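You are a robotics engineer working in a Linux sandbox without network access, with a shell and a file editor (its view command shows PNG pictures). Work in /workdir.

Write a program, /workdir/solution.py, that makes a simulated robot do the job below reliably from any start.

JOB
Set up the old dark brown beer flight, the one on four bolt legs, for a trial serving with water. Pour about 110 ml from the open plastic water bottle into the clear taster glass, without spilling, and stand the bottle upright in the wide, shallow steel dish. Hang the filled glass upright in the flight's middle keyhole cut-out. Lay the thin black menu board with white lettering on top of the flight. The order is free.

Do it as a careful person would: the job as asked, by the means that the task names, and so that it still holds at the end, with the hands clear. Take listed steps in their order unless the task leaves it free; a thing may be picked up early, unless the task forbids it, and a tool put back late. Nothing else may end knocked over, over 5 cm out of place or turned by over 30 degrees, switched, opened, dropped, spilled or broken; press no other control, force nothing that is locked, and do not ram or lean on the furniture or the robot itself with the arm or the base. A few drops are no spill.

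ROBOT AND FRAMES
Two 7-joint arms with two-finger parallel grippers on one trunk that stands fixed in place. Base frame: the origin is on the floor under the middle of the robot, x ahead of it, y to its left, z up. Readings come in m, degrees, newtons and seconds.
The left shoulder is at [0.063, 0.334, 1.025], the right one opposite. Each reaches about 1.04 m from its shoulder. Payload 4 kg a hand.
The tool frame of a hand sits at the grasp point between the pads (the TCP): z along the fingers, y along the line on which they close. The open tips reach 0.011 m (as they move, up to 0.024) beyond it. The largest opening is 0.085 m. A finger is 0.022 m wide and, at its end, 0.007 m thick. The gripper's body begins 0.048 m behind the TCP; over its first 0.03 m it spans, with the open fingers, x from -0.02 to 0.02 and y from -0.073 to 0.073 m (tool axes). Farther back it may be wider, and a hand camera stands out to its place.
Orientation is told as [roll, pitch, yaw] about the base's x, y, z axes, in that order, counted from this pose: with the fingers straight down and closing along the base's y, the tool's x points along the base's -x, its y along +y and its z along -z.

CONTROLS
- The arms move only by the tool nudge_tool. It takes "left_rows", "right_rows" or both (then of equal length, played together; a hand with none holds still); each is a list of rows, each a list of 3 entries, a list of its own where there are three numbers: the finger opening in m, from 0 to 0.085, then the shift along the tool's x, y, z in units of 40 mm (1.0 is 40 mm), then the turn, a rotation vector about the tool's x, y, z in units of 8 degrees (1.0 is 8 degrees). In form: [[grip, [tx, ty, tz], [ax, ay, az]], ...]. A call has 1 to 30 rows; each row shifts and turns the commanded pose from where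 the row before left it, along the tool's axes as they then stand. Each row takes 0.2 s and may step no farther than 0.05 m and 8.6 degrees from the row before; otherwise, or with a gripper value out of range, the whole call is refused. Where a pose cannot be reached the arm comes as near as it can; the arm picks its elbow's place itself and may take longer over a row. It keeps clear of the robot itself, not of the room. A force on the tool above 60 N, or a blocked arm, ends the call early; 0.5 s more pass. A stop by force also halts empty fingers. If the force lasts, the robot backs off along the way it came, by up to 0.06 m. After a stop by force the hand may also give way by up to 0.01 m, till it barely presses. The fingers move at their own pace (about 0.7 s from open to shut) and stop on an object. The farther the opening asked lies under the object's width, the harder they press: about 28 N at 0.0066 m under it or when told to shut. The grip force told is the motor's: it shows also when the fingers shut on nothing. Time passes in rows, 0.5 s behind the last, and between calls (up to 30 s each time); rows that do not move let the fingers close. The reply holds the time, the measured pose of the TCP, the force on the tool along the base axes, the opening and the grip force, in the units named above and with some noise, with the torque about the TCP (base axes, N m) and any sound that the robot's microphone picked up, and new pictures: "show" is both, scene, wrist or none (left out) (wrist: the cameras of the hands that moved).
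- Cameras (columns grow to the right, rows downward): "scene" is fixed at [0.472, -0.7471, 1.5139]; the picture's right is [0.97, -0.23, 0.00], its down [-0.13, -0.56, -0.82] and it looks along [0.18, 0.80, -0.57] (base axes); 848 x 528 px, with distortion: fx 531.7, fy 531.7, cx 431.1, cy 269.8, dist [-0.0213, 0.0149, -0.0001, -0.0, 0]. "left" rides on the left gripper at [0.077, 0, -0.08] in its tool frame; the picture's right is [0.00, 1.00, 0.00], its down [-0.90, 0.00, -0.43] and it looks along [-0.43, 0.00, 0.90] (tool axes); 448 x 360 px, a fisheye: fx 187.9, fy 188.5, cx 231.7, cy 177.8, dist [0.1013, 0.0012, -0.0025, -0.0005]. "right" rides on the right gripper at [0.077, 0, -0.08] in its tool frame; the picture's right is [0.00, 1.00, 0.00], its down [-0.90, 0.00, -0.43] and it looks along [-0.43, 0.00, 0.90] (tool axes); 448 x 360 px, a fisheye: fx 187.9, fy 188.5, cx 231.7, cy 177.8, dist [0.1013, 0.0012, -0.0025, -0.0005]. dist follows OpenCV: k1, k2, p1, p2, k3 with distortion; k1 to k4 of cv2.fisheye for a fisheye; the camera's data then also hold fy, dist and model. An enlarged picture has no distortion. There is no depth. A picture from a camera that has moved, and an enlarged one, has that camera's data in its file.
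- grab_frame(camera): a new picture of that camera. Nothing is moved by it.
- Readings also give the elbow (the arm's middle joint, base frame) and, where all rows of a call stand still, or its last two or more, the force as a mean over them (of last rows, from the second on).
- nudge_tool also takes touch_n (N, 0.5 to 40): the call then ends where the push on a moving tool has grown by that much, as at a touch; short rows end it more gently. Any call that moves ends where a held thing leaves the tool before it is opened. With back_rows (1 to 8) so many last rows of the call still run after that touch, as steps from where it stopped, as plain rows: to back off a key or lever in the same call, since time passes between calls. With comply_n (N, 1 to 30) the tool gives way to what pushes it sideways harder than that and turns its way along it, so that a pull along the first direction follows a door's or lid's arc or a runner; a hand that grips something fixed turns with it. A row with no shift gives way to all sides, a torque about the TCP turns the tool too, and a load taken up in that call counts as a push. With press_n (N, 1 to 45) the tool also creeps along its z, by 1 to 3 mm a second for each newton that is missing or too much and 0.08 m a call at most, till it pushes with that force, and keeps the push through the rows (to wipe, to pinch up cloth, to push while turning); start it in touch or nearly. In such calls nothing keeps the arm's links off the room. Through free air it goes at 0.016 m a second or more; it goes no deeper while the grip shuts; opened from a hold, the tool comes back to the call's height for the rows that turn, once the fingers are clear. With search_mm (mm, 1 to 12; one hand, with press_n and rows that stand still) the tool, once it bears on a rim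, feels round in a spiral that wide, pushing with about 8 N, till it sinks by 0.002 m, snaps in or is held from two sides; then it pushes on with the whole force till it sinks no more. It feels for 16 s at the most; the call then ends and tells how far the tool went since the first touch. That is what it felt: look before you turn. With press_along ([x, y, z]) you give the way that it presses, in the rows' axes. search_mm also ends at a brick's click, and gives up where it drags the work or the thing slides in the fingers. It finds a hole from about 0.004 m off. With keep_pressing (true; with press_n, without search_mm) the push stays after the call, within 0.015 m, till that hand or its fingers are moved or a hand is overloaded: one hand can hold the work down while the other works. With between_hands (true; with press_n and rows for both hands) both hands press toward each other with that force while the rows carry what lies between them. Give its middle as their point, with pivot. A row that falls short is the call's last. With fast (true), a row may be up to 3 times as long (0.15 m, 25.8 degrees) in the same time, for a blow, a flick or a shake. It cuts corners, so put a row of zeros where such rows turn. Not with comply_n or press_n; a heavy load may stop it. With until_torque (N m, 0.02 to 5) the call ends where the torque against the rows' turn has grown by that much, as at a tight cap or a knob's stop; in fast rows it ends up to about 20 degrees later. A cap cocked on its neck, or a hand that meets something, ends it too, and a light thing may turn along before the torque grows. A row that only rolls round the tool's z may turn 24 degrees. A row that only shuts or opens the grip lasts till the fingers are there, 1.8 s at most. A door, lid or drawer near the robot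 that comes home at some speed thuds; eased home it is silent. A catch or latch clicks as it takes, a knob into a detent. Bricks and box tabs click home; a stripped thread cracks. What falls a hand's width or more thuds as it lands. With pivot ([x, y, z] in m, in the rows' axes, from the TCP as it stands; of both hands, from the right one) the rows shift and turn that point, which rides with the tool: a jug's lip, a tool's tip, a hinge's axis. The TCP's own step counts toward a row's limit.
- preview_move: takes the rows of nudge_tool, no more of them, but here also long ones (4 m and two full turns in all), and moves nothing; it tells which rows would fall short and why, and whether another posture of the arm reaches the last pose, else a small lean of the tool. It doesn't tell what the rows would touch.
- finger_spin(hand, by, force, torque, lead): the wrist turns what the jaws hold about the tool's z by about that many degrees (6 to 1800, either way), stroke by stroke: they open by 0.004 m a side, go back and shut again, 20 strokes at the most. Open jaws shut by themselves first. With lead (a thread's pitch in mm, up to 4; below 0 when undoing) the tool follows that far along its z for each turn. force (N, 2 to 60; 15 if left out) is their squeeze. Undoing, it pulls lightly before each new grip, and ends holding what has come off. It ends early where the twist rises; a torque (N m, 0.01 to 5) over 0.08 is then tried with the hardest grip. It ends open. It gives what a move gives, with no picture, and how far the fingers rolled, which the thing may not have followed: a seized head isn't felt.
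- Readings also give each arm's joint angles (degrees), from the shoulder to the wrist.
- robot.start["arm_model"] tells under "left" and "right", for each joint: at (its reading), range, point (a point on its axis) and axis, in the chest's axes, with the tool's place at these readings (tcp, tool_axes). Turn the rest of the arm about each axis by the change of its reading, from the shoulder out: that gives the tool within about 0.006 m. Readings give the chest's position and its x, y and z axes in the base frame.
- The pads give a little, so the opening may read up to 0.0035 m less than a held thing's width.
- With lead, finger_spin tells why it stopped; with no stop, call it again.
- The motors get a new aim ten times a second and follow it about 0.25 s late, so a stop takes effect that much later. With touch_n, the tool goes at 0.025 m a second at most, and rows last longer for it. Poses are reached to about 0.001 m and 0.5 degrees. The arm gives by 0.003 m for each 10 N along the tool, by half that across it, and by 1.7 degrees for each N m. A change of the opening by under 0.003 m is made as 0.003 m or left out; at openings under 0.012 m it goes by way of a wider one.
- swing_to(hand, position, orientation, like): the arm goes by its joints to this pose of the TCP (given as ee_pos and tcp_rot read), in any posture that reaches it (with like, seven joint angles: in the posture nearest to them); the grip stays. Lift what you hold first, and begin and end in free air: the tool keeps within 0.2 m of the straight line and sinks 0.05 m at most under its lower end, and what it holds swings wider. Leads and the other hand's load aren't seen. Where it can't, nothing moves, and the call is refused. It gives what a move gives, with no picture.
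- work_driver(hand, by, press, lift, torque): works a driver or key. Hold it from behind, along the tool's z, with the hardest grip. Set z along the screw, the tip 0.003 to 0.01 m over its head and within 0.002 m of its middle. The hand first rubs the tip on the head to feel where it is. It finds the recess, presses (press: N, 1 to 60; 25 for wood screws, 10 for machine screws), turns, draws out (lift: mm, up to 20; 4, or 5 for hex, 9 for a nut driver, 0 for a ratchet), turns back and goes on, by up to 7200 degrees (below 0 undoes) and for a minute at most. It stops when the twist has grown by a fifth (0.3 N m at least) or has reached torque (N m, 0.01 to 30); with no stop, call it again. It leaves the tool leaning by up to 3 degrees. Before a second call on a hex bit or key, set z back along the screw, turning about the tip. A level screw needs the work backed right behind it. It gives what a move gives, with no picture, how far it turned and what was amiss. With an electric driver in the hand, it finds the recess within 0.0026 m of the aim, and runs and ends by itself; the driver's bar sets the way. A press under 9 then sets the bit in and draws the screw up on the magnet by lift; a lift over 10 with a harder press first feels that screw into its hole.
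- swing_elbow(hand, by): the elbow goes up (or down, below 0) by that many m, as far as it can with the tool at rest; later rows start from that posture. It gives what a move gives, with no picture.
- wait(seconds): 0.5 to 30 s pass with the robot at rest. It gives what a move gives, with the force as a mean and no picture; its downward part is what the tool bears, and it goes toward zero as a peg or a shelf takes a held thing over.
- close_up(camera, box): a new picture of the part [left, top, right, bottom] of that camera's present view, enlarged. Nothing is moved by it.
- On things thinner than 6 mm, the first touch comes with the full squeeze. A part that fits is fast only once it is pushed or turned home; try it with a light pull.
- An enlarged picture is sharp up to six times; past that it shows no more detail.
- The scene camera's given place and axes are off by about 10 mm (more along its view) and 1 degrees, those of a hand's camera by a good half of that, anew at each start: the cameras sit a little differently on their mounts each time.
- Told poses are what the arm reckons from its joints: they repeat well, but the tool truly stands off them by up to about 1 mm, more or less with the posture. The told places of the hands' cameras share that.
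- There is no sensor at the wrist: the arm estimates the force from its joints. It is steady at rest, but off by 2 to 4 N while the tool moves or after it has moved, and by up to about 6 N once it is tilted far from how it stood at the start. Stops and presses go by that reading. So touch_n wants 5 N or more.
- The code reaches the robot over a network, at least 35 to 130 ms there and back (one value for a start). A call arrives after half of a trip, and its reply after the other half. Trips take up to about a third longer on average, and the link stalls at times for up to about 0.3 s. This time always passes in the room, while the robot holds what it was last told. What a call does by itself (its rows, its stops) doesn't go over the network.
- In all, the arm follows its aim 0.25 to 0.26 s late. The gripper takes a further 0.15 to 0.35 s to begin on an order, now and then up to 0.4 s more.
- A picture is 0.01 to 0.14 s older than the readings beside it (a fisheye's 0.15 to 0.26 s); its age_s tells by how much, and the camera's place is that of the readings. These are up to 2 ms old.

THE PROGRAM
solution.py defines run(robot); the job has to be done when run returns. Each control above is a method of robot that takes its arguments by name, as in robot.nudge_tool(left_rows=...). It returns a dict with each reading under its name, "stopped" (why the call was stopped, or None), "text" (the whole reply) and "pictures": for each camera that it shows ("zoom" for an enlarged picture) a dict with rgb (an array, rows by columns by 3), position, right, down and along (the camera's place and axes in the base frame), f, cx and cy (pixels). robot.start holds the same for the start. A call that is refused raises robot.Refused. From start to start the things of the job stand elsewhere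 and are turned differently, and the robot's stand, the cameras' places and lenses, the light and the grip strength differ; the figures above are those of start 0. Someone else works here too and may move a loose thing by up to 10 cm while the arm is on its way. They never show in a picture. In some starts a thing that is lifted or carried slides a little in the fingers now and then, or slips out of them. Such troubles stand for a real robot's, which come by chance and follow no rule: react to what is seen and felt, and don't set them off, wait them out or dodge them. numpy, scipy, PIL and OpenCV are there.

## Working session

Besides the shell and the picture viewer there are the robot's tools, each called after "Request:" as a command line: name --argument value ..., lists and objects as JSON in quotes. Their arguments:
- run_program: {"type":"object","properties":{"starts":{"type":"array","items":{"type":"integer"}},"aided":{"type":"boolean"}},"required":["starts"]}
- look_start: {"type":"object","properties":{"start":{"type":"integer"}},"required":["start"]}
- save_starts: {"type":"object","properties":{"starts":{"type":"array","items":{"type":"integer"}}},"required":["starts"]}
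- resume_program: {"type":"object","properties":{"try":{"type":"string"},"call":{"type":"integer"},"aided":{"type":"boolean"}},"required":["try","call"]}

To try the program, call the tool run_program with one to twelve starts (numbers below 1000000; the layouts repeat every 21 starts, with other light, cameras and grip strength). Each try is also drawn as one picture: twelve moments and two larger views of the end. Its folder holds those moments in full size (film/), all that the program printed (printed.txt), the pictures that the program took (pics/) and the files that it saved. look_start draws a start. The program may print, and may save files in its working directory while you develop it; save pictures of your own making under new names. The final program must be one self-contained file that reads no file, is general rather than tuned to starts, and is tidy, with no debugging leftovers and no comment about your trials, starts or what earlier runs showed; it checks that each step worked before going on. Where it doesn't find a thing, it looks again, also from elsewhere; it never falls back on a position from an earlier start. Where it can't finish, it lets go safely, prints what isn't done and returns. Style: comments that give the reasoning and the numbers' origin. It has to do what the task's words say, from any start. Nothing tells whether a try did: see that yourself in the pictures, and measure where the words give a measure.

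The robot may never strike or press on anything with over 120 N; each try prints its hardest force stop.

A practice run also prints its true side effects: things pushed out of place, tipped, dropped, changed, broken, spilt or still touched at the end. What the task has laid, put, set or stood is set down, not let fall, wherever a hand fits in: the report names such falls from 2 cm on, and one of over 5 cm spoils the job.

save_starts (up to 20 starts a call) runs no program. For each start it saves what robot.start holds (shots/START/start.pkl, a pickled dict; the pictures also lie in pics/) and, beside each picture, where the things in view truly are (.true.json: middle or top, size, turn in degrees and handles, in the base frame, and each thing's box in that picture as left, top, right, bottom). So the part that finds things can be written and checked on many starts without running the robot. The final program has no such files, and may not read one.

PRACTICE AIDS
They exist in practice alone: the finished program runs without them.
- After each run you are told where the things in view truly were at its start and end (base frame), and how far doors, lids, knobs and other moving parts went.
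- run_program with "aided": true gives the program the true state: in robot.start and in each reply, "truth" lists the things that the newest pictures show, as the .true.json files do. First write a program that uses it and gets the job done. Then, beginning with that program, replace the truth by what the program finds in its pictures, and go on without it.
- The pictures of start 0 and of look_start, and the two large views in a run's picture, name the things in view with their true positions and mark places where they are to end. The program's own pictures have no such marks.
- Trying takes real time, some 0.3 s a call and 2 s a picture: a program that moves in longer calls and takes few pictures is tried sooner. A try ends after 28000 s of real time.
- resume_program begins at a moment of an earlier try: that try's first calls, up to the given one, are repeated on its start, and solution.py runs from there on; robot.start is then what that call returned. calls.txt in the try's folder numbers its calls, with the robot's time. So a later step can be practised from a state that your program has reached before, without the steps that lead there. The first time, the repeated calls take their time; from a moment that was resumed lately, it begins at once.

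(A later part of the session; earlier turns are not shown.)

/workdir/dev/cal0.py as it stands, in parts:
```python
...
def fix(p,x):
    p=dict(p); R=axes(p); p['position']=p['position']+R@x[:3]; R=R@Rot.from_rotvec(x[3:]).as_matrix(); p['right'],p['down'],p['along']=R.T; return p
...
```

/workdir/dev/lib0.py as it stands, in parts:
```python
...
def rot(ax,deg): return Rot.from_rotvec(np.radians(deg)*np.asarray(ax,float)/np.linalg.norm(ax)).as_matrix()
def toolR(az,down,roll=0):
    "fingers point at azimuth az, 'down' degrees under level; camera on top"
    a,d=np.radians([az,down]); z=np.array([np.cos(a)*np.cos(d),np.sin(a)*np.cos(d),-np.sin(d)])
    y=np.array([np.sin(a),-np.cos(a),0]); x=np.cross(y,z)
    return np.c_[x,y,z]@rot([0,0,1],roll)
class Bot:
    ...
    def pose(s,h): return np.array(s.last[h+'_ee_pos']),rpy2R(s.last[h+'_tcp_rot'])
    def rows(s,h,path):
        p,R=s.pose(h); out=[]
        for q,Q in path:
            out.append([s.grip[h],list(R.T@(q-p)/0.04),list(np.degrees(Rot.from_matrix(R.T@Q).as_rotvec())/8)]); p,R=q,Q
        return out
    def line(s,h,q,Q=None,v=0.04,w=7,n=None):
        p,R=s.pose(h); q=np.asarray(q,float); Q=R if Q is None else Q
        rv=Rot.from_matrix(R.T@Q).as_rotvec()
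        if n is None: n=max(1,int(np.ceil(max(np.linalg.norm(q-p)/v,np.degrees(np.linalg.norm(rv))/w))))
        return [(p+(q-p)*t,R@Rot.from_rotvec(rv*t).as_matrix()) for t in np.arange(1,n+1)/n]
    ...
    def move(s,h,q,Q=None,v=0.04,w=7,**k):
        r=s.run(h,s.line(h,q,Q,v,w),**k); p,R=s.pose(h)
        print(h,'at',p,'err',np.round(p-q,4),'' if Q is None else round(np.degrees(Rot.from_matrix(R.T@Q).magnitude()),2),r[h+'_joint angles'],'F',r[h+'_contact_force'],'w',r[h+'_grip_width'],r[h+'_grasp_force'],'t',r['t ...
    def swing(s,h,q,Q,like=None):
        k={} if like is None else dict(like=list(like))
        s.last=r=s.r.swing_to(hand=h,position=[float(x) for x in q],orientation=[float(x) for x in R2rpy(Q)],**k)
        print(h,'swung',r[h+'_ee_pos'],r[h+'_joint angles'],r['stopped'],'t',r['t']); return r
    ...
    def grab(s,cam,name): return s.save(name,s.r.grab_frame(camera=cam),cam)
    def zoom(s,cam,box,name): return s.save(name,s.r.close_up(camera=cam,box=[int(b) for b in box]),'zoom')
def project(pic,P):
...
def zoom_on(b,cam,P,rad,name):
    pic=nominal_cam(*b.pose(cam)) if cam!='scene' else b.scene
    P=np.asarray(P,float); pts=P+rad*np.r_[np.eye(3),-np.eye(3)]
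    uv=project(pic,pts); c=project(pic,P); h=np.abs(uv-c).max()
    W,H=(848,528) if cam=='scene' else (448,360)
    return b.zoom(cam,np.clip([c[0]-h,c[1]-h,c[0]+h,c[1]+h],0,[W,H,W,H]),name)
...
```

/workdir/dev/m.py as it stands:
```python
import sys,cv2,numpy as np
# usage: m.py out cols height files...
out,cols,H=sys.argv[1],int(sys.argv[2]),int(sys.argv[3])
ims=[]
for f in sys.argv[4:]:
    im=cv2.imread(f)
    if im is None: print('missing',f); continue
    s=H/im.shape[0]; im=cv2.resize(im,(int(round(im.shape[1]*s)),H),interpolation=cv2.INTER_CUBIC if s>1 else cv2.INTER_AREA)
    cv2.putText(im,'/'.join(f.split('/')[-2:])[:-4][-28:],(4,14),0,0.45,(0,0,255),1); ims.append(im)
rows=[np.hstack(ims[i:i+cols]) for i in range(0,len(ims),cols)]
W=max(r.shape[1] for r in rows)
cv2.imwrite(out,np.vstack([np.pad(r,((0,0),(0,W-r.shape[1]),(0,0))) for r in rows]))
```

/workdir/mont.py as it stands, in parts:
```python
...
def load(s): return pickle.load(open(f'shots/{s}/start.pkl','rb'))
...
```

View /workdir/pics/a.png

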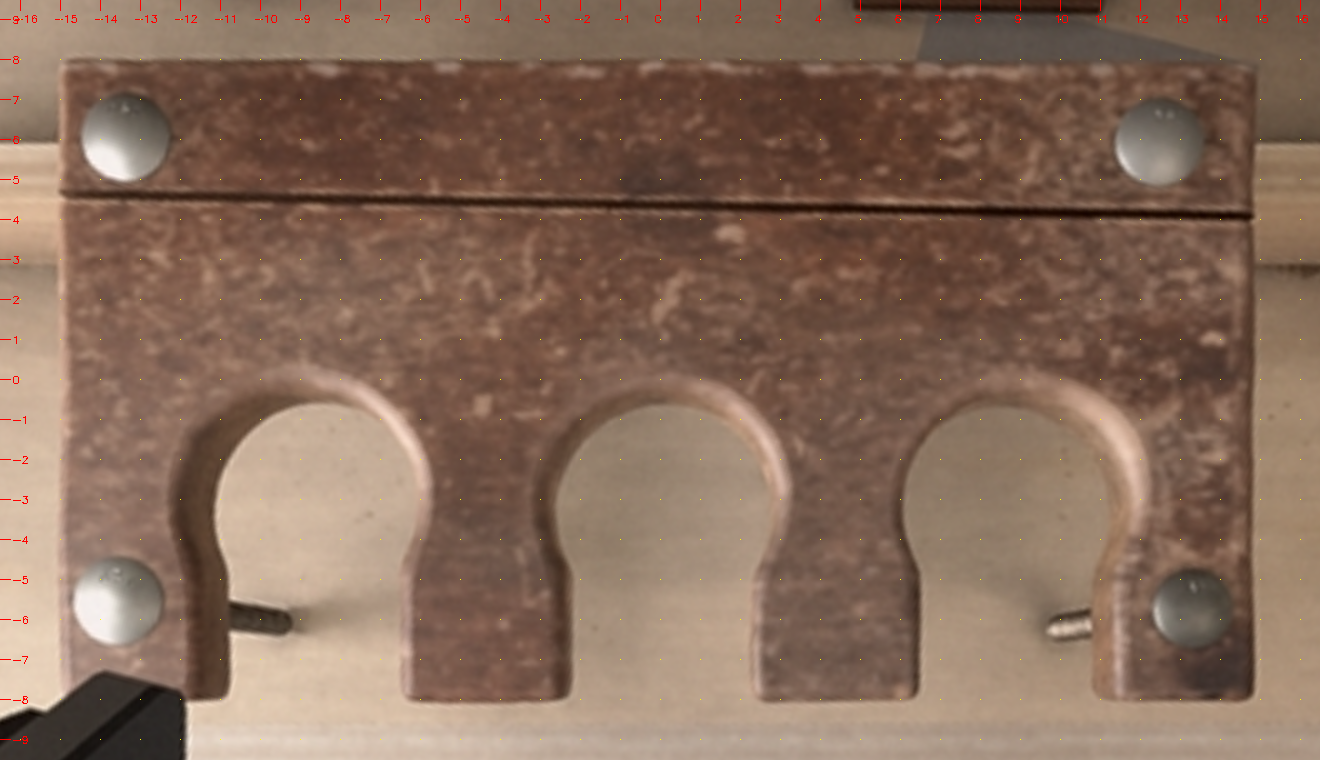

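View /workdir/pics/b.png

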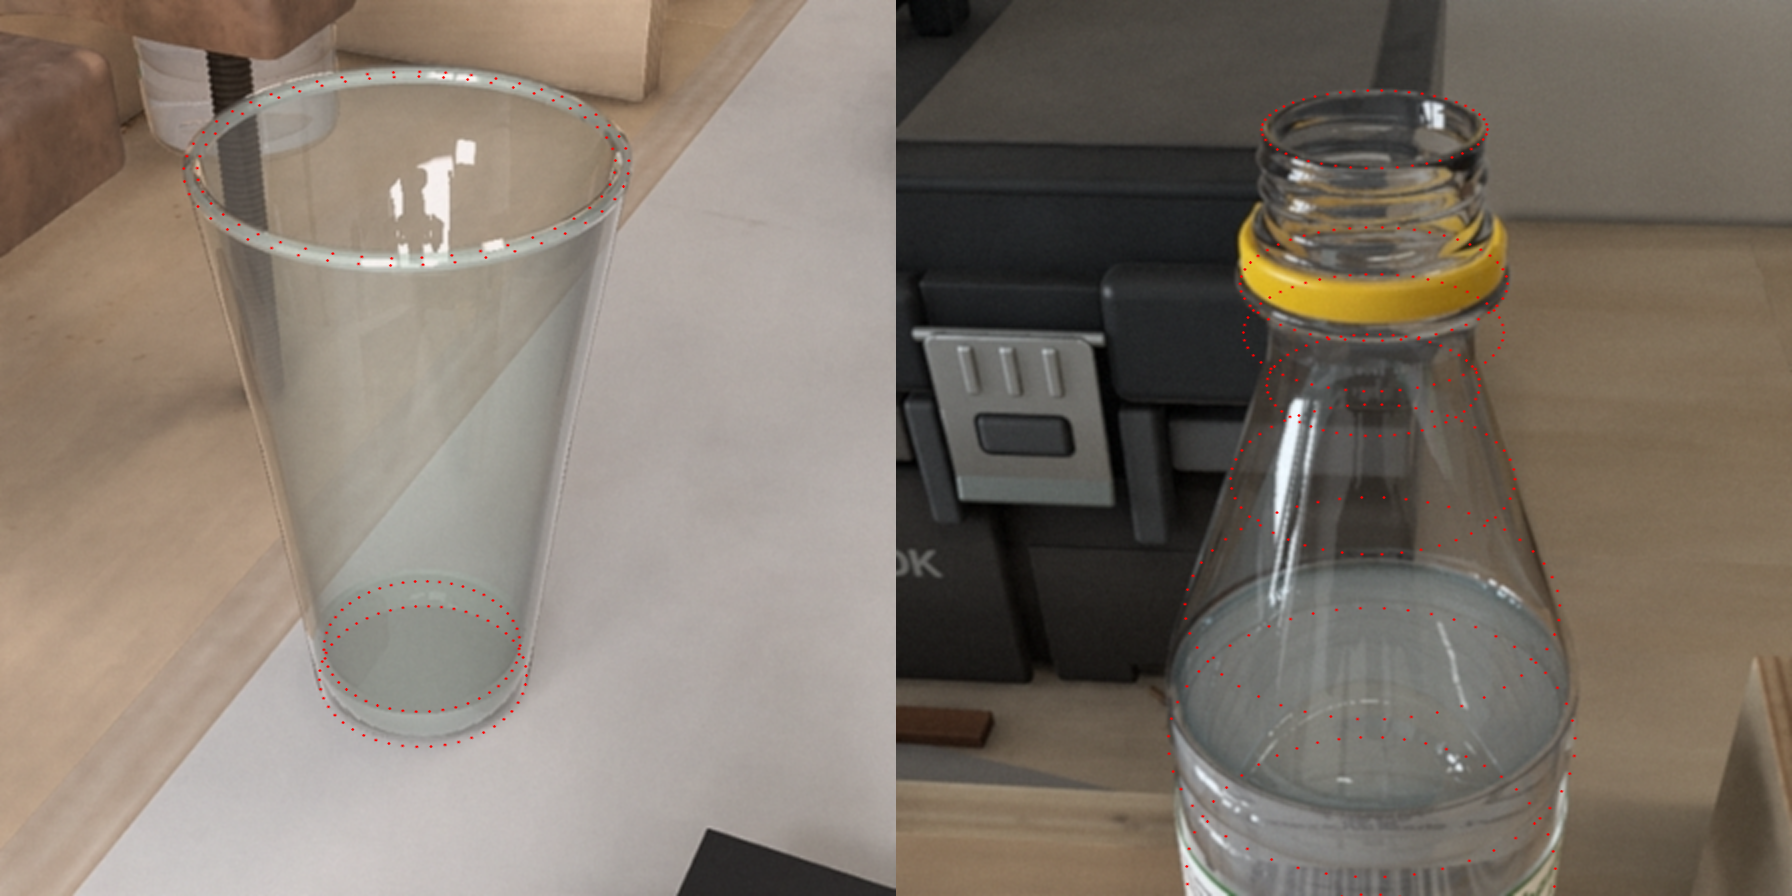

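```bash
cd /workdir; sed -n 22,38p runs/006_start0/calls.txt | tr '\n' ';'; cat > solution.py <<'E'
import sys,os,time
sys.path.insert(0,'/workdir/dev')
from lib0 import *
def run(robot):
    b=Bot(robot); b.grip['right']=0.05; G=np.array([0.644,0.044,0.913]); h='right'
    def w(t=0.5): b.last=robot.wait(seconds=t)
    w(); b.scene=robot.grab_frame(camera='scene')['pictures']['scene']
    R=toolR(5,20); mouth=R.T@np.array([0,0,1.073-0.985])
    az=30; u=np.array([np.cos(np.radians(az+70)),np.sin(np.radians(az+70)),0]); ax=np.cross([0,0,1],u)
    def pp(th):
        lip=np.array([G[0],G[1],0.965+np.interp(th,[0,20,45,65,76],[0.25,0.245,0.19,0.07,0.025])])-0.008*u
        Q=rot(ax,th)@toolR(az,20); low=rot(ax,th)@u
        return lip-0.011*low-Q@mouth,Q
    b.move(h,*pp(0),v=0.02)
    b.run(h,[pp(t) for t in np.arange(3,73,3)]); print(b.last['right_joint angles'],b.last['right_elbow'])
    b.last=robot.swing_elbow(hand=h,by=0.3); print(b.last['text'])
    for th in np.arange(74,89,1.):
        b.run(h,[pp(t) for t in(th-.5,th)]); zoom_on(b,'left',G+[0,0,0.03],0.09,f'p{th:.0f}a'); w(2); zoom_on(b,'left',G+[0,0,0.03],0.09,f'p{th:.0f}b')
        print(th,b.last['right_mean force'],b.last['right_moment'],b.last['right_tcp_rot'],b.last['right_ee_pos'],b.last.get('sound'))
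        if th==82: b.grab(h,'r_pour'); b.grab('scene','s_pour')
    b.run(h,[pp(t) for t in np.arange(86,-1,-4)]); w(2); zoom_on(b,'left',G,0.075,'c_full'); b.grab(h,'r_after'); print(robot.grab_frame(camera='scene')['truth'][:2])
E
```

```text
22 43.6 s wait;23 43.6 s grab_frame;24 45.4 s nudge_tool;25 47.0 s nudge_tool;26 48.2 s nudge_tool;27 49.4 s nudge_tool;28 50.5 s nudge_tool;29 53.1 s wait;30 53.2 s grab_frame;31 53.3 s close_up;32 55.3 s nudge_tool;33 57.9 s wait;34 57.9 s grab_frame;35 61.1 s nudge_tool;36 65.5 s nudge_tool;37 66.5 s nudge_tool;38 66.5 s close_up;
```

Request:
resume_program --try "runs/006_start0" --call 33 --aided true

```text
start 0: the program ran to its end; ended at 136 s after 72 calls; force stops 0; side effects: water bottle is still touched; picture: runs/007_start0/film.png
truly, at the start (base frame, m): water bottle middle [0.812, -0.17, 0.966], turned -21.0 degrees; taster glass middle [0.644, 0.044, 0.913], turned 162.0 degrees; steel parts dish middle [0.53, -0.278, 0.881], turned -9.0 degrees; old beer flight second keyhole top [0.752, 0.1, 0.906], turned -90.0 degrees; menu board middle [0.55, 0.18, 0.881], turned -90.0 degrees; old beer flight middle [0.783, 0.1, 0.959], turned -90.0 degrees; cherry offcut middle [0.55, 0.18, 0.87], turned -90.0 degrees; work light button middle [0.66, 0.418, 1.153], slid to -0.0 (shut 0.0, open 0.002)
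truly, at the end (base frame, m): water bottle middle [0.648, 0.023, 1.108], turned 3.0 degrees; taster glass middle [0.644, 0.044, 0.913], turned 162.0 degrees; steel parts dish middle [0.53, -0.278, 0.881], turned -9.0 degrees; old beer flight second keyhole top [0.752, 0.1, 0.906], turned -90.0 degrees; menu board middle [0.55, 0.18, 0.881], turned -90.0 degrees; old beer flight middle [0.783, 0.1, 0.959], turned -90.0 degrees; cherry offcut middle [0.55, 0.18, 0.87], turned -90.0 degrees; grimy carriage bolt middle [0.727, 0.235, 0.917], turned -90.0 degrees; small-headed carriage bolt middle [0.725, -0.033, 0.917], turned -90.0 degrees; grimy carriage bolt middle [0.843, 0.233, 0.917], turned -90.0 degrees; top tool drawer middle [0.602, 0.069, 0.713], slid to 0.0 (shut 0.0, open 0.36); grimy carriage bolt middle [0.841, -0.025, 0.917], turned -90.0 degrees; work light button middle [0.66, 0.418, 1.153], slid to -0.0 (shut 0.0, open 0.002); second toolbox latch middle [0.956, -0.072, 0.958], turned to -0.0 degrees (shut 0.0, open 80.0); first toolbox latch middle [0.956, 0.162, 0.958], turned to -0.0 degrees (shut 0.0, open 80.0); sandpaper strip middle [0.913, -0.041, 0.86], its own corners [[0.907, 0.019, 0.86], [0.88, -0.092, 0.86], [0.919, -0.102, 0.861], [0.946, 0.01, 0.86]], 100% lying open
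truly, parts that move: work light button slides from 0 (shut) to 2 (open) mm: -0 at the start, -0 to -0 on the way, -0 at the end; first toolbox latch turns from 0 (shut) to 80 (open) degrees: -0 at the start, -0 to -0 on the way, -0 at the end; second toolbox latch turns from 0 (shut) to 80 (open) degrees: -0 at the start, -0 to -0 on the way, -0 at the end; toolbox handle turns from 0 (shut) to 90 (open) degrees: -0 at the start, -0 to -0 on the way, -0 at the end; top tool drawer slides from 0 (shut) to 360 (open) mm: 0 at the start, 0 to 0 on the way, 0 at the end
06, 0.011, 1.2669]
t: 72.1
left_ee_pos: [0.5739, 0.1939, 0.9604]
left_tcp_rot: [-0.2, 69.8, 114.9]
left_contact_force: [-0.6, -1.8, 0.9]
left_moment: [0.35, -0.05, 0.19]
left_grip_width: 0.0851
left_grasp_force: 0.1
left_joint angles: [-50.8, 53.1, -50.9, 112.3, -65.2, 34.1, 141.1]
left_elbow: [0.2649, 0.593, 1.2809]
right_ee_pos: [0.6607, -0.0489, 0.9889]
right_tcp_rot: [64.8, 10.7, -99.1]
right_contact_force: [2.1, -1.2, -2.8]
right_moment: [0.33, 0.48, -0.1]
right_grip_width: 0.0608
right_grasp_force: 25.6
right_joint angles: [50.3, 35.9, 10.4, 106.5, -71.8, -39.6, 115.5]
right_elbow: [0.2219, -0.1432, 1.3649]
right hand out of reach, approached as far as the arm can: row 1
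chest position: [0.0001, -0.0, 1.0248]
chest axes: [[1.0, 0.0, -0.0001], [0.0, 1.0, 0.0], [0.0001, 0.0, 1.0]]
74.0 [1.91, -1.72, -2.8] [0.33, 0.46, 0.03] [66.2, 8.2, -98.8] [0.6603, -0.0501, 0.9842] None
75.0 [2.85, -0.94, -3.07] [0.23, 0.5, -0.15] [66.3, 7.5, -98.9] [0.6611, -0.0502, 0.9821] None
76.0 [2.63, -2.22, -3.16] [0.34, 0.5, 0.07] [66.6, 6.7, -98.8] [0.6603, -0.0505, 0.9795] None
77.0 [2.21, -1.3, -2.95] [0.25, 0.5, -0.1] [66.8, 5.5, -98.8] [0.6605, -0.0509, 0.9807] None
78.0 [1.82, -1.53, -2.82] [0.26, 0.47, -0.09] [67.3, 4.6, -98.8] [0.661, -0.0511, 0.9829] None
79.0 [2.1, -1.22, -2.71] [0.28, 0.49, -0.11] [67.6, 3.8, -98.8] [0.6605, -0.0507, 0.984] None
80.0 [2.12, -1.77, -1.96] [0.28, 0.58, 0.0] [67.8, 2.6, -98.8] [0.661, -0.0509, 0.9853] None
81.0 [1.94, -1.08, -0.89] [0.26, 0.71, -0.08] [68.4, 1.7, -98.8] [0.6606, -0.0509, 0.9874] None
82.0 [1.87, -1.55, -0.76] [0.2, 0.73, 0.07] [68.4, 1.1, -98.8] [0.6607, -0.0514, 0.989] None
83.0 [1.4, -2.21, 0.39] [0.27, 0.86, 0.17] [69.0, -0.4, -98.8] [0.6607, -0.0515, 0.9899] None
84.0 [0.98, -2.32, 0.13] [0.26, 0.68, 0.19] [68.9, -0.7, -98.8] [0.6608, -0.0513, 0.9914] None
85.0 [1.45, -1.62, -0.45] [0.21, 0.56, 0.16] [69.7, -2.0, -98.8] [0.6606, -0.0511, 0.9934] None
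86.0 [1.25, -1.94, -0.99] [0.23, 0.51, 0.2] [69.6, -2.8, -98.8] [0.661, -0.0509, 0.9949] None
87.0 [1.34, -0.62, -0.65] [0.09, 0.54, -0.03] [70.2, -3.9, -98.9] [0.6602, -0.0509, 0.9969] None
88.0 [1.4, -0.32, 0.64] [0.15, 0.64, -0.13] [70.7, -5.0, -98.6] [0.6609, -0.0511, 0.9979] None
[{'name': 'water bottle', 'centre': [0.648, 0.023, 1.108], 'size': [0.064, 0.064, 0.213], 'yaw': 3.0, 'tilt': 2, 'foot_top_z': [1.0, 1.216]}, {'name': 'taster glass', 'centre': [0.644, 0.044, 0.913], 'size': [0.067, 0.065, 0.105], 'yaw': 162.0, 'tilt': 0, 'foot_top_z': [0.86, 0.965]}]
```

```bash
cd /workdir; R=runs/007_start0; python3 dev/m.py pics/a.png 4 448 $R/p77b.png $R/p78b.png $R/p80a.png $R/p80b.png $R/p82a.png $R/p84b.png $R/p88b.png $R/c_full.png
```

```text
(no output)
```

View /workdir/pics/a.png

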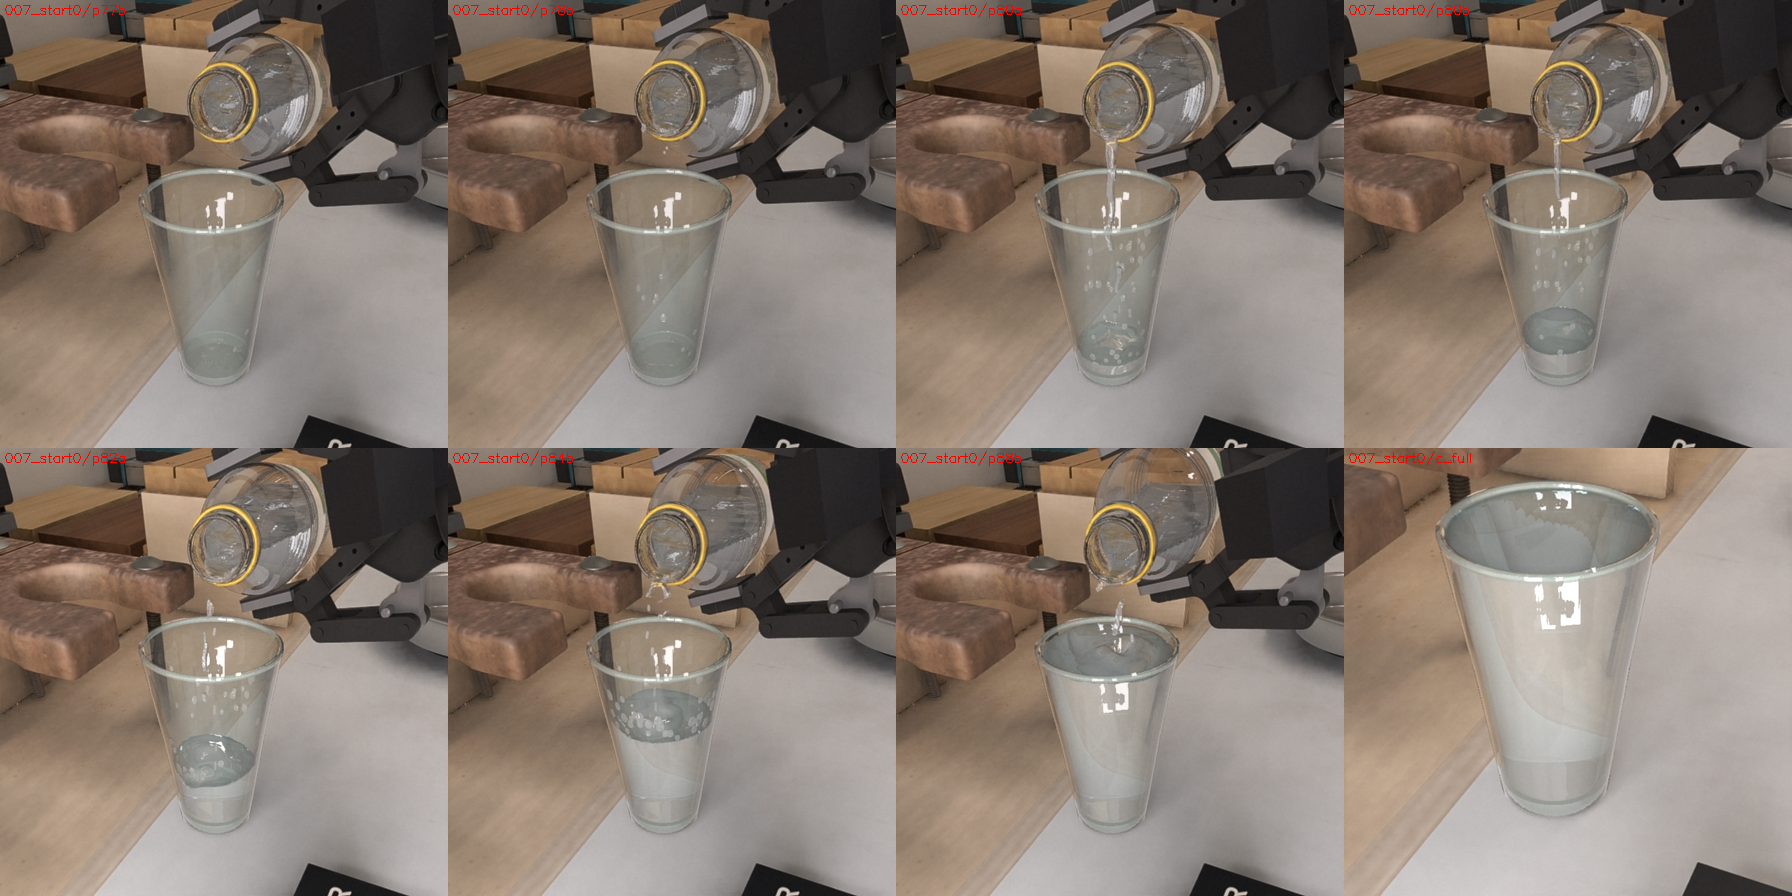

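```bash
cd /workdir/dev; cat > t4.py <<'E'
from cal0 import *
from scipy.ndimage import map_coordinates,gaussian_filter
x=np.load('../runs/005_start0/cal.npy')
def L(n,h=0): return fix(pickle.load(open('../runs/007_start0/'+n+'.pkl','rb')),x[h])
G=np.array([.644,.044,.86])
rin=lambda z:0.0195+(0.0305-0.0195)*(z-0.0095)/0.0955
vol=lambda z:1e6*np.pi/3*(z-.0095)*(rin(z)**2+rin(z)*.0195+.0195**2)
def unwrap(p,zs,an):
    d=p['position']-G; a=np.arctan2(d[1],d[0])+an
    P=G+np.stack([rin(zs)[:,None]*np.cos(a),rin(zs)[:,None]*np.sin(a),zs[:,None]+0*a],-1)
    m=project(p,P).astype(np.float32); return cv2.remap(np.log(p['rgb'].astype(np.float32)+8),m[...,0],m[...,1],cv2.INTER_LINEAR)
zs=np.arange(0.004,0.104,0.0004); an=np.radians(np.arange(-90,270,2.))
e=L('p76b'); E=unwrap(e,zs,an); ims=[]
for th in range(78,89):
  for s in 'ab':
    p=L(f'p{th}{s}'); U=unwrap(p,zs,an); D=U-E
    g=gaussian_filter(D.mean(2),(1.5,1),order=(1,0))
    near=-np.median(g[:,15:76],1); far=np.median(g[:,105:166],1)
    i,j,k=near.argmax(),far.argmax(),(near+far).argmax()
    print(th,s,'near %.4f (%.3f) far %.4f (%.3f) both %.4f vol %.1f'%(zs[i],near[i],zs[j],far[j],zs[k],vol(zs[k])))
    if s=='b' and th in(78,79,80,82,83,84,85,86): ims.append(np.vstack([np.clip(np.exp(U)-8,0,255)[::-1,:,::-1],np.clip(128+400*D,0,255)[::-1,:,::-1]]).astype(np.uint8))
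cv2.imwrite('../pics/a.png',np.hstack(ims))
E
python3 t4.py
```

```text
78 a near 0.0752 (0.001) far 0.1024 (0.002) both 0.1028 vol 184.2
78 b near 0.0384 (0.002) far 0.1024 (0.002) both 0.0356 vol 36.2
79 a near 0.1032 (0.002) far 0.1024 (0.002) both 0.1028 vol 184.2
79 b near 0.0180 (0.030) far 0.0116 (0.011) both 0.0180 vol 10.7
80 a near 0.0180 (0.030) far 0.0184 (0.009) both 0.0180 vol 10.7
80 b near 0.0272 (0.047) far 0.0284 (0.031) both 0.0276 vol 24.0
81 a near 0.0276 (0.031) far 0.0312 (0.024) both 0.0276 vol 24.0
81 b near 0.0412 (0.049) far 0.0384 (0.037) both 0.0412 vol 45.4
82 a near 0.0396 (0.016) far 0.0120 (0.016) both 0.0408 vol 44.7
82 b near 0.0488 (0.035) far 0.0120 (0.011) both 0.0488 vol 58.7
83 a near 0.0520 (0.049) far 0.0120 (0.012) both 0.0520 vol 64.6
83 b near 0.0632 (0.036) far 0.0120 (0.013) both 0.0632 vol 86.6
84 a near 0.0644 (0.015) far 0.0656 (0.018) both 0.0656 vol 91.7
84 b near 0.0700 (0.055) far 0.0696 (0.017) both 0.0700 vol 101.2
85 a near 0.0728 (0.033) far 0.0724 (0.021) both 0.0728 vol 107.4
85 b near 0.0788 (0.048) far 0.0120 (0.011) both 0.0788 vol 121.3
86 a near 0.0824 (0.057) far 0.0820 (0.030) both 0.0820 vol 129.0
86 b near 0.0868 (0.041) far 0.0888 (0.028) both 0.0868 vol 140.9
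87 a near 0.0904 (0.064) far 0.0876 (0.031) both 0.0904 vol 150.2
87 b near 0.0952 (0.056) far 0.0956 (0.035) both 0.0956 vol 164.0
88 a near 0.0972 (0.065) far 0.0992 (0.031) both 0.0972 vol 168.4
88 b near 0.1020 (0.049) far 0.0120 (0.012) both 0.1020 vol 181.9
```

View /workdir/pics/a.png

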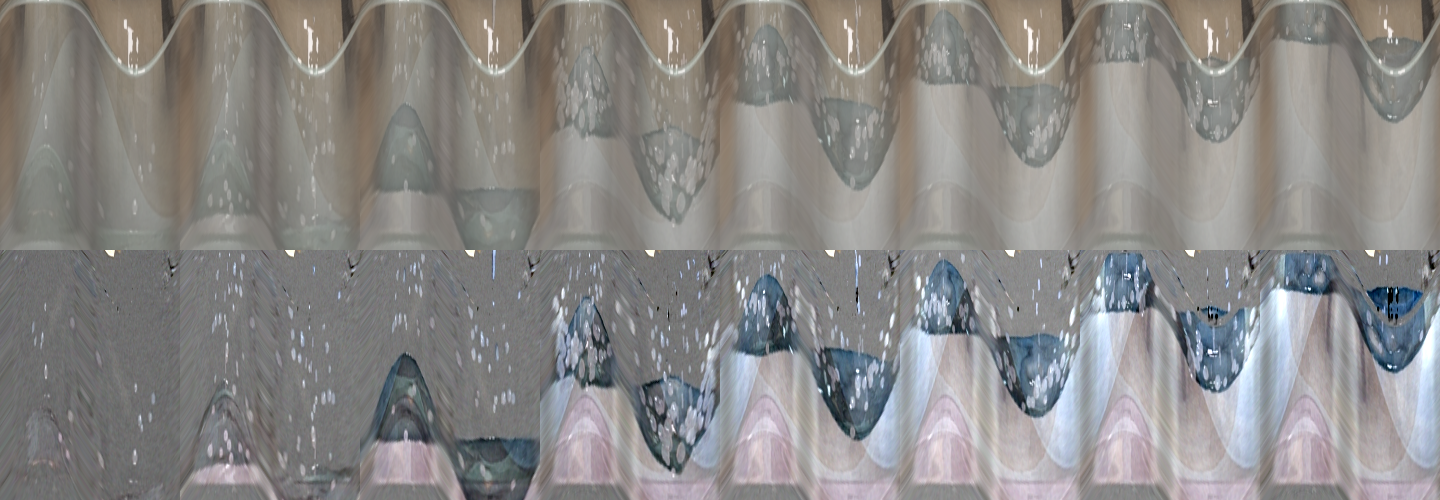

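```bash
cd /workdir/dev; cat > t5.py <<'E'
from cal0 import *
import json,itertools
def box(im,p,lo,hi,col,s=1):
    C=np.array(list(itertools.product(*zip(lo,hi))))
    for i,j in itertools.combinations(range(8),2):
        if (C[i]!=C[j]).sum()==1:
            P=np.linspace(C[i],C[j],12)
            if ((P-p['position'])@p['along']).min()>0.05: cv2.polylines(im,[np.round(project(p,P)*s).astype(np.int32)],False,col,1,cv2.LINE_AA)
BOX={'lamp':((-.2,.27,1.13),(-.08,.38,1.2)),'arm':((-.12,.30,1.17),(.2,.38,1.24)),'oak':((-.09,-.67,.86),(.09,-.33,.985)),'tool':((.16,-.3,.86),(.45,.23,1.03)),'rail':((.08,-.3,.86),(.1,.25,.9))}
ims=[]
for s in(2,6,7,10,14,16):
    st=pickle.load(open(f'../shots/{s}/start.pkl','rb')); p=st['pictures']['scene']; im=p['rgb'][:,:,::-1].copy()
    F=[t for t in json.load(open(f'../shots/{s}/pics/000_scene.true.json'))['things'] if t['name']=='old beer flight'][0]['centre']; o=np.array([F[0],F[1],0])
    for k,(lo,hi) in BOX.items(): box(im,p,o+lo,o+hi,(0,0,255) if k!='arm' else (0,255,0))
    box(im,p,o+[-.08,-.15,.969],o+[.08,.15,.9691],(255,0,0)); ims.append(im)
cv2.imwrite('../pics/a.png',np.vstack([np.hstack(ims[i:i+2]) for i in(0,2,4)]))
E
python3 t5.py
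```

```text
(no output)
```

View /workdir/pics/a.png

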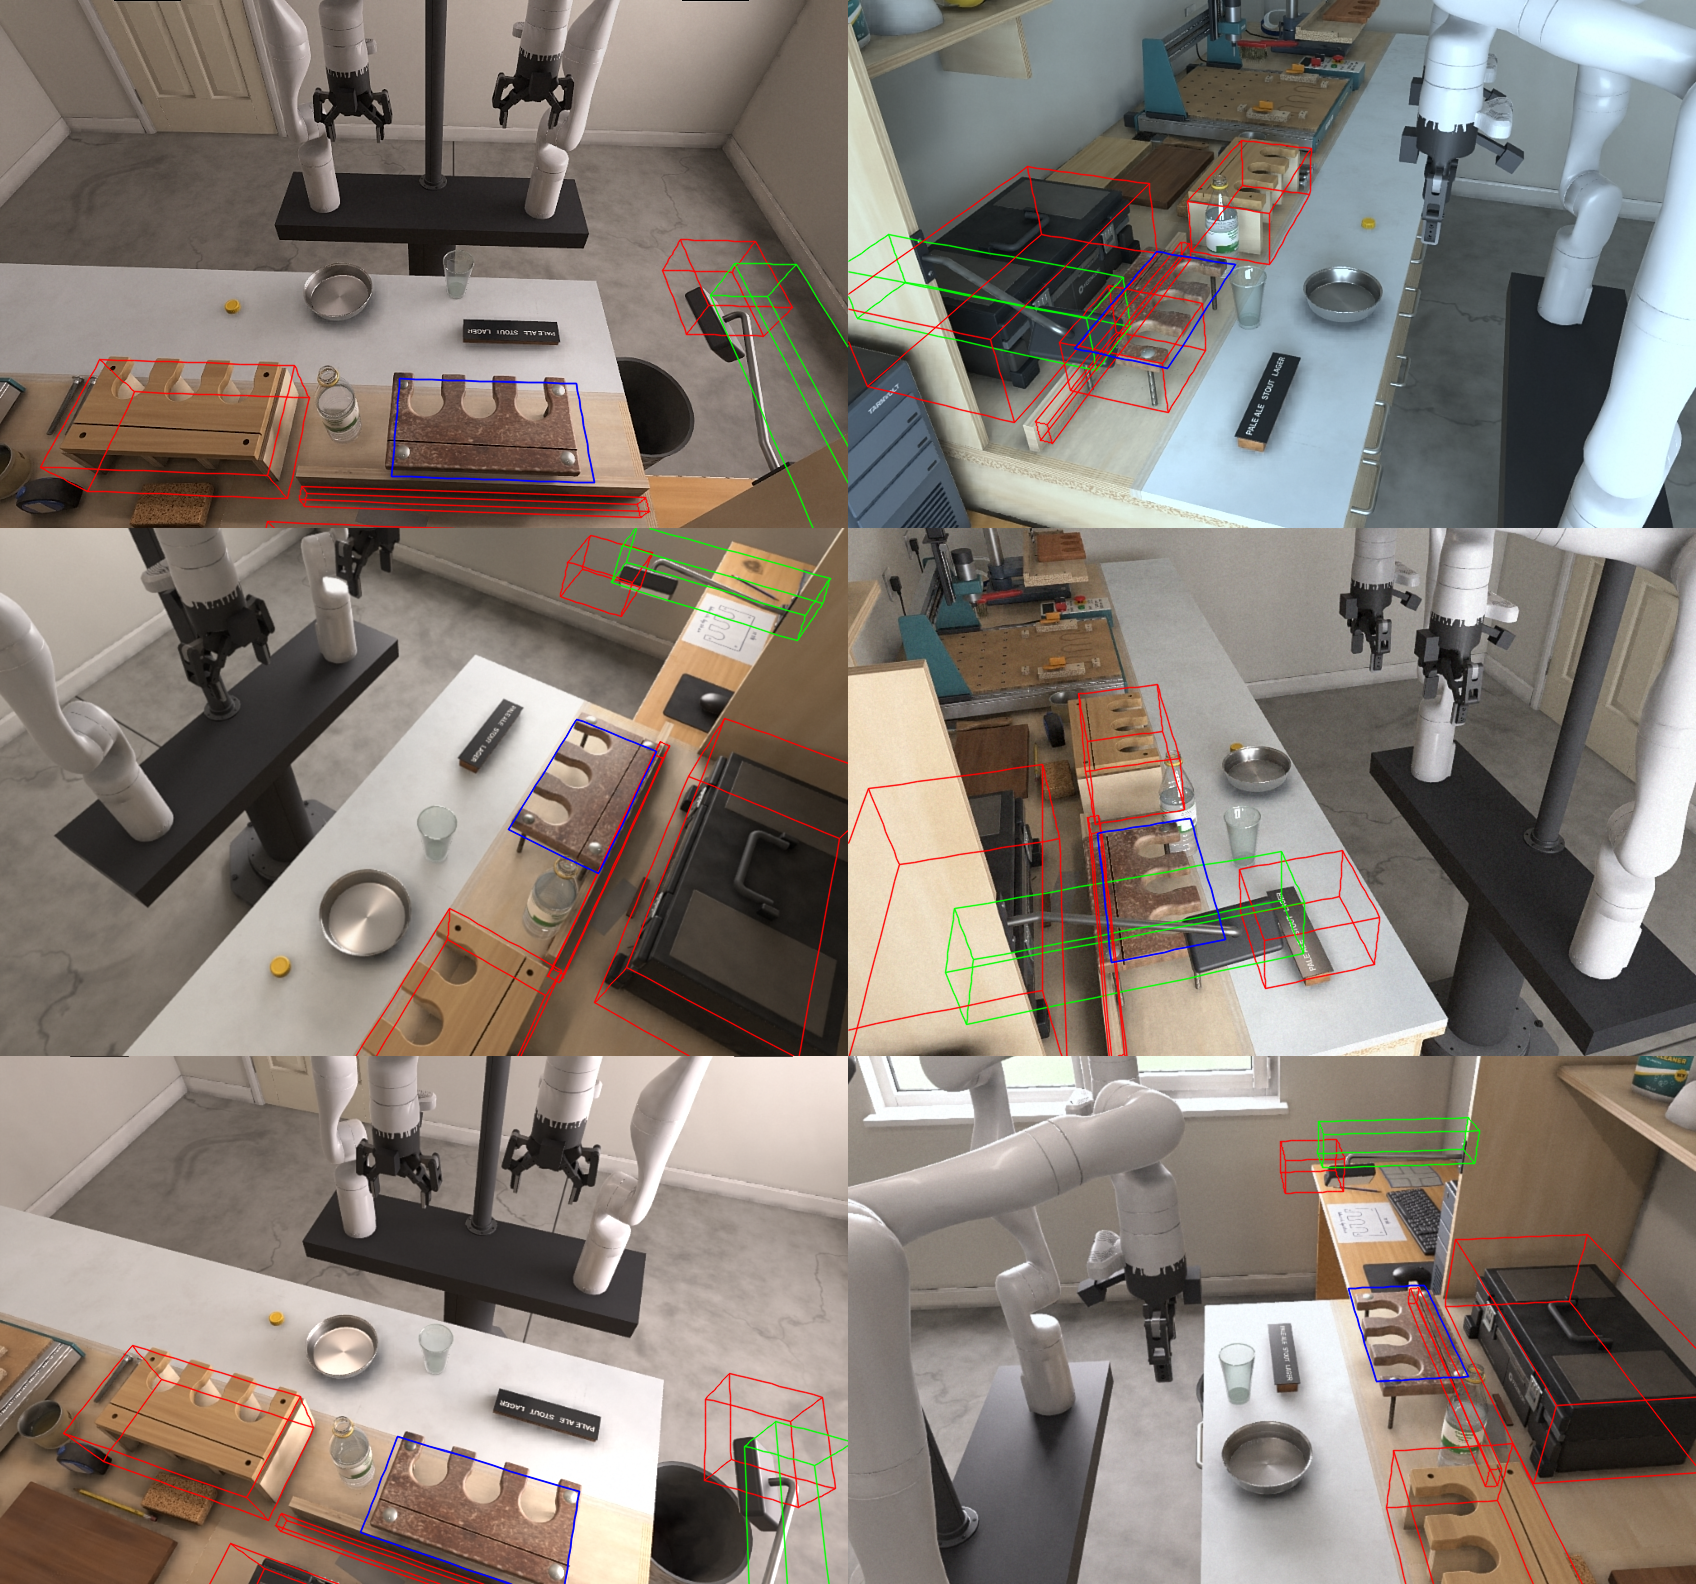

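```bash
cd /workdir; cat > solution.py <<'E'
import sys,os,time
sys.path.insert(0,'/workdir/dev')
from lib0 import *
def run(robot):
    b=Bot(robot); H=(('left',1),('right',-1))
    pickle.dump(robot.start,open('start.pkl','wb'))
    def w(t=0.5): b.last=robot.wait(seconds=t)
    box=[100,20,364,240]
    for h,s in H: b.zoom(h,[100,80,364,300],f'sv_{h}s')
    for h,s in H: b.swing(h,[0.45,0.22*s,1.22],toolR(20*s,72),[10,0,0,80,10,85,-45])
    for i,(p,az,dn) in enumerate([([0.45,0.22,1.22],20,72),([0.65,0.13,1.2],-10,70),([0.53,0.14,1.2],-50,48),([0.47,0.14,1.19],-5,48)]):
        if i:
            paths={h:b.line(h,np.array(p)*[1,s,1],toolR(az*s,dn),n=10) for h,s in H}
            b.last=robot.nudge_tool(**{h+'_rows':b.rows(h,paths[h]) for h,s in H})
        w(); print(b.last['left_joint angles'],b.last['right_joint angles'],b.last['left_ee_pos'],b.last['right_ee_pos'])
        for h,s in H: b.zoom(h,box,f'sv_{h}{i}')
    for h,s in H: b.zoom(h,[120,150,340,330],'fing_'+h)
    for k in range(10):
        b.last=robot.nudge_tool(right_rows=[[0.085,[0.005,0,0],[0,0,0.2/8]]]); p,R=b.pose('right')
        if k==0: p0,Q0=p,R
        print(k,np.round(Q0.T@(p-p0),4),np.round(np.degrees(Rot.from_matrix(Q0.T@R).as_rotvec()),2))
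E
```

```text
(no output)
```

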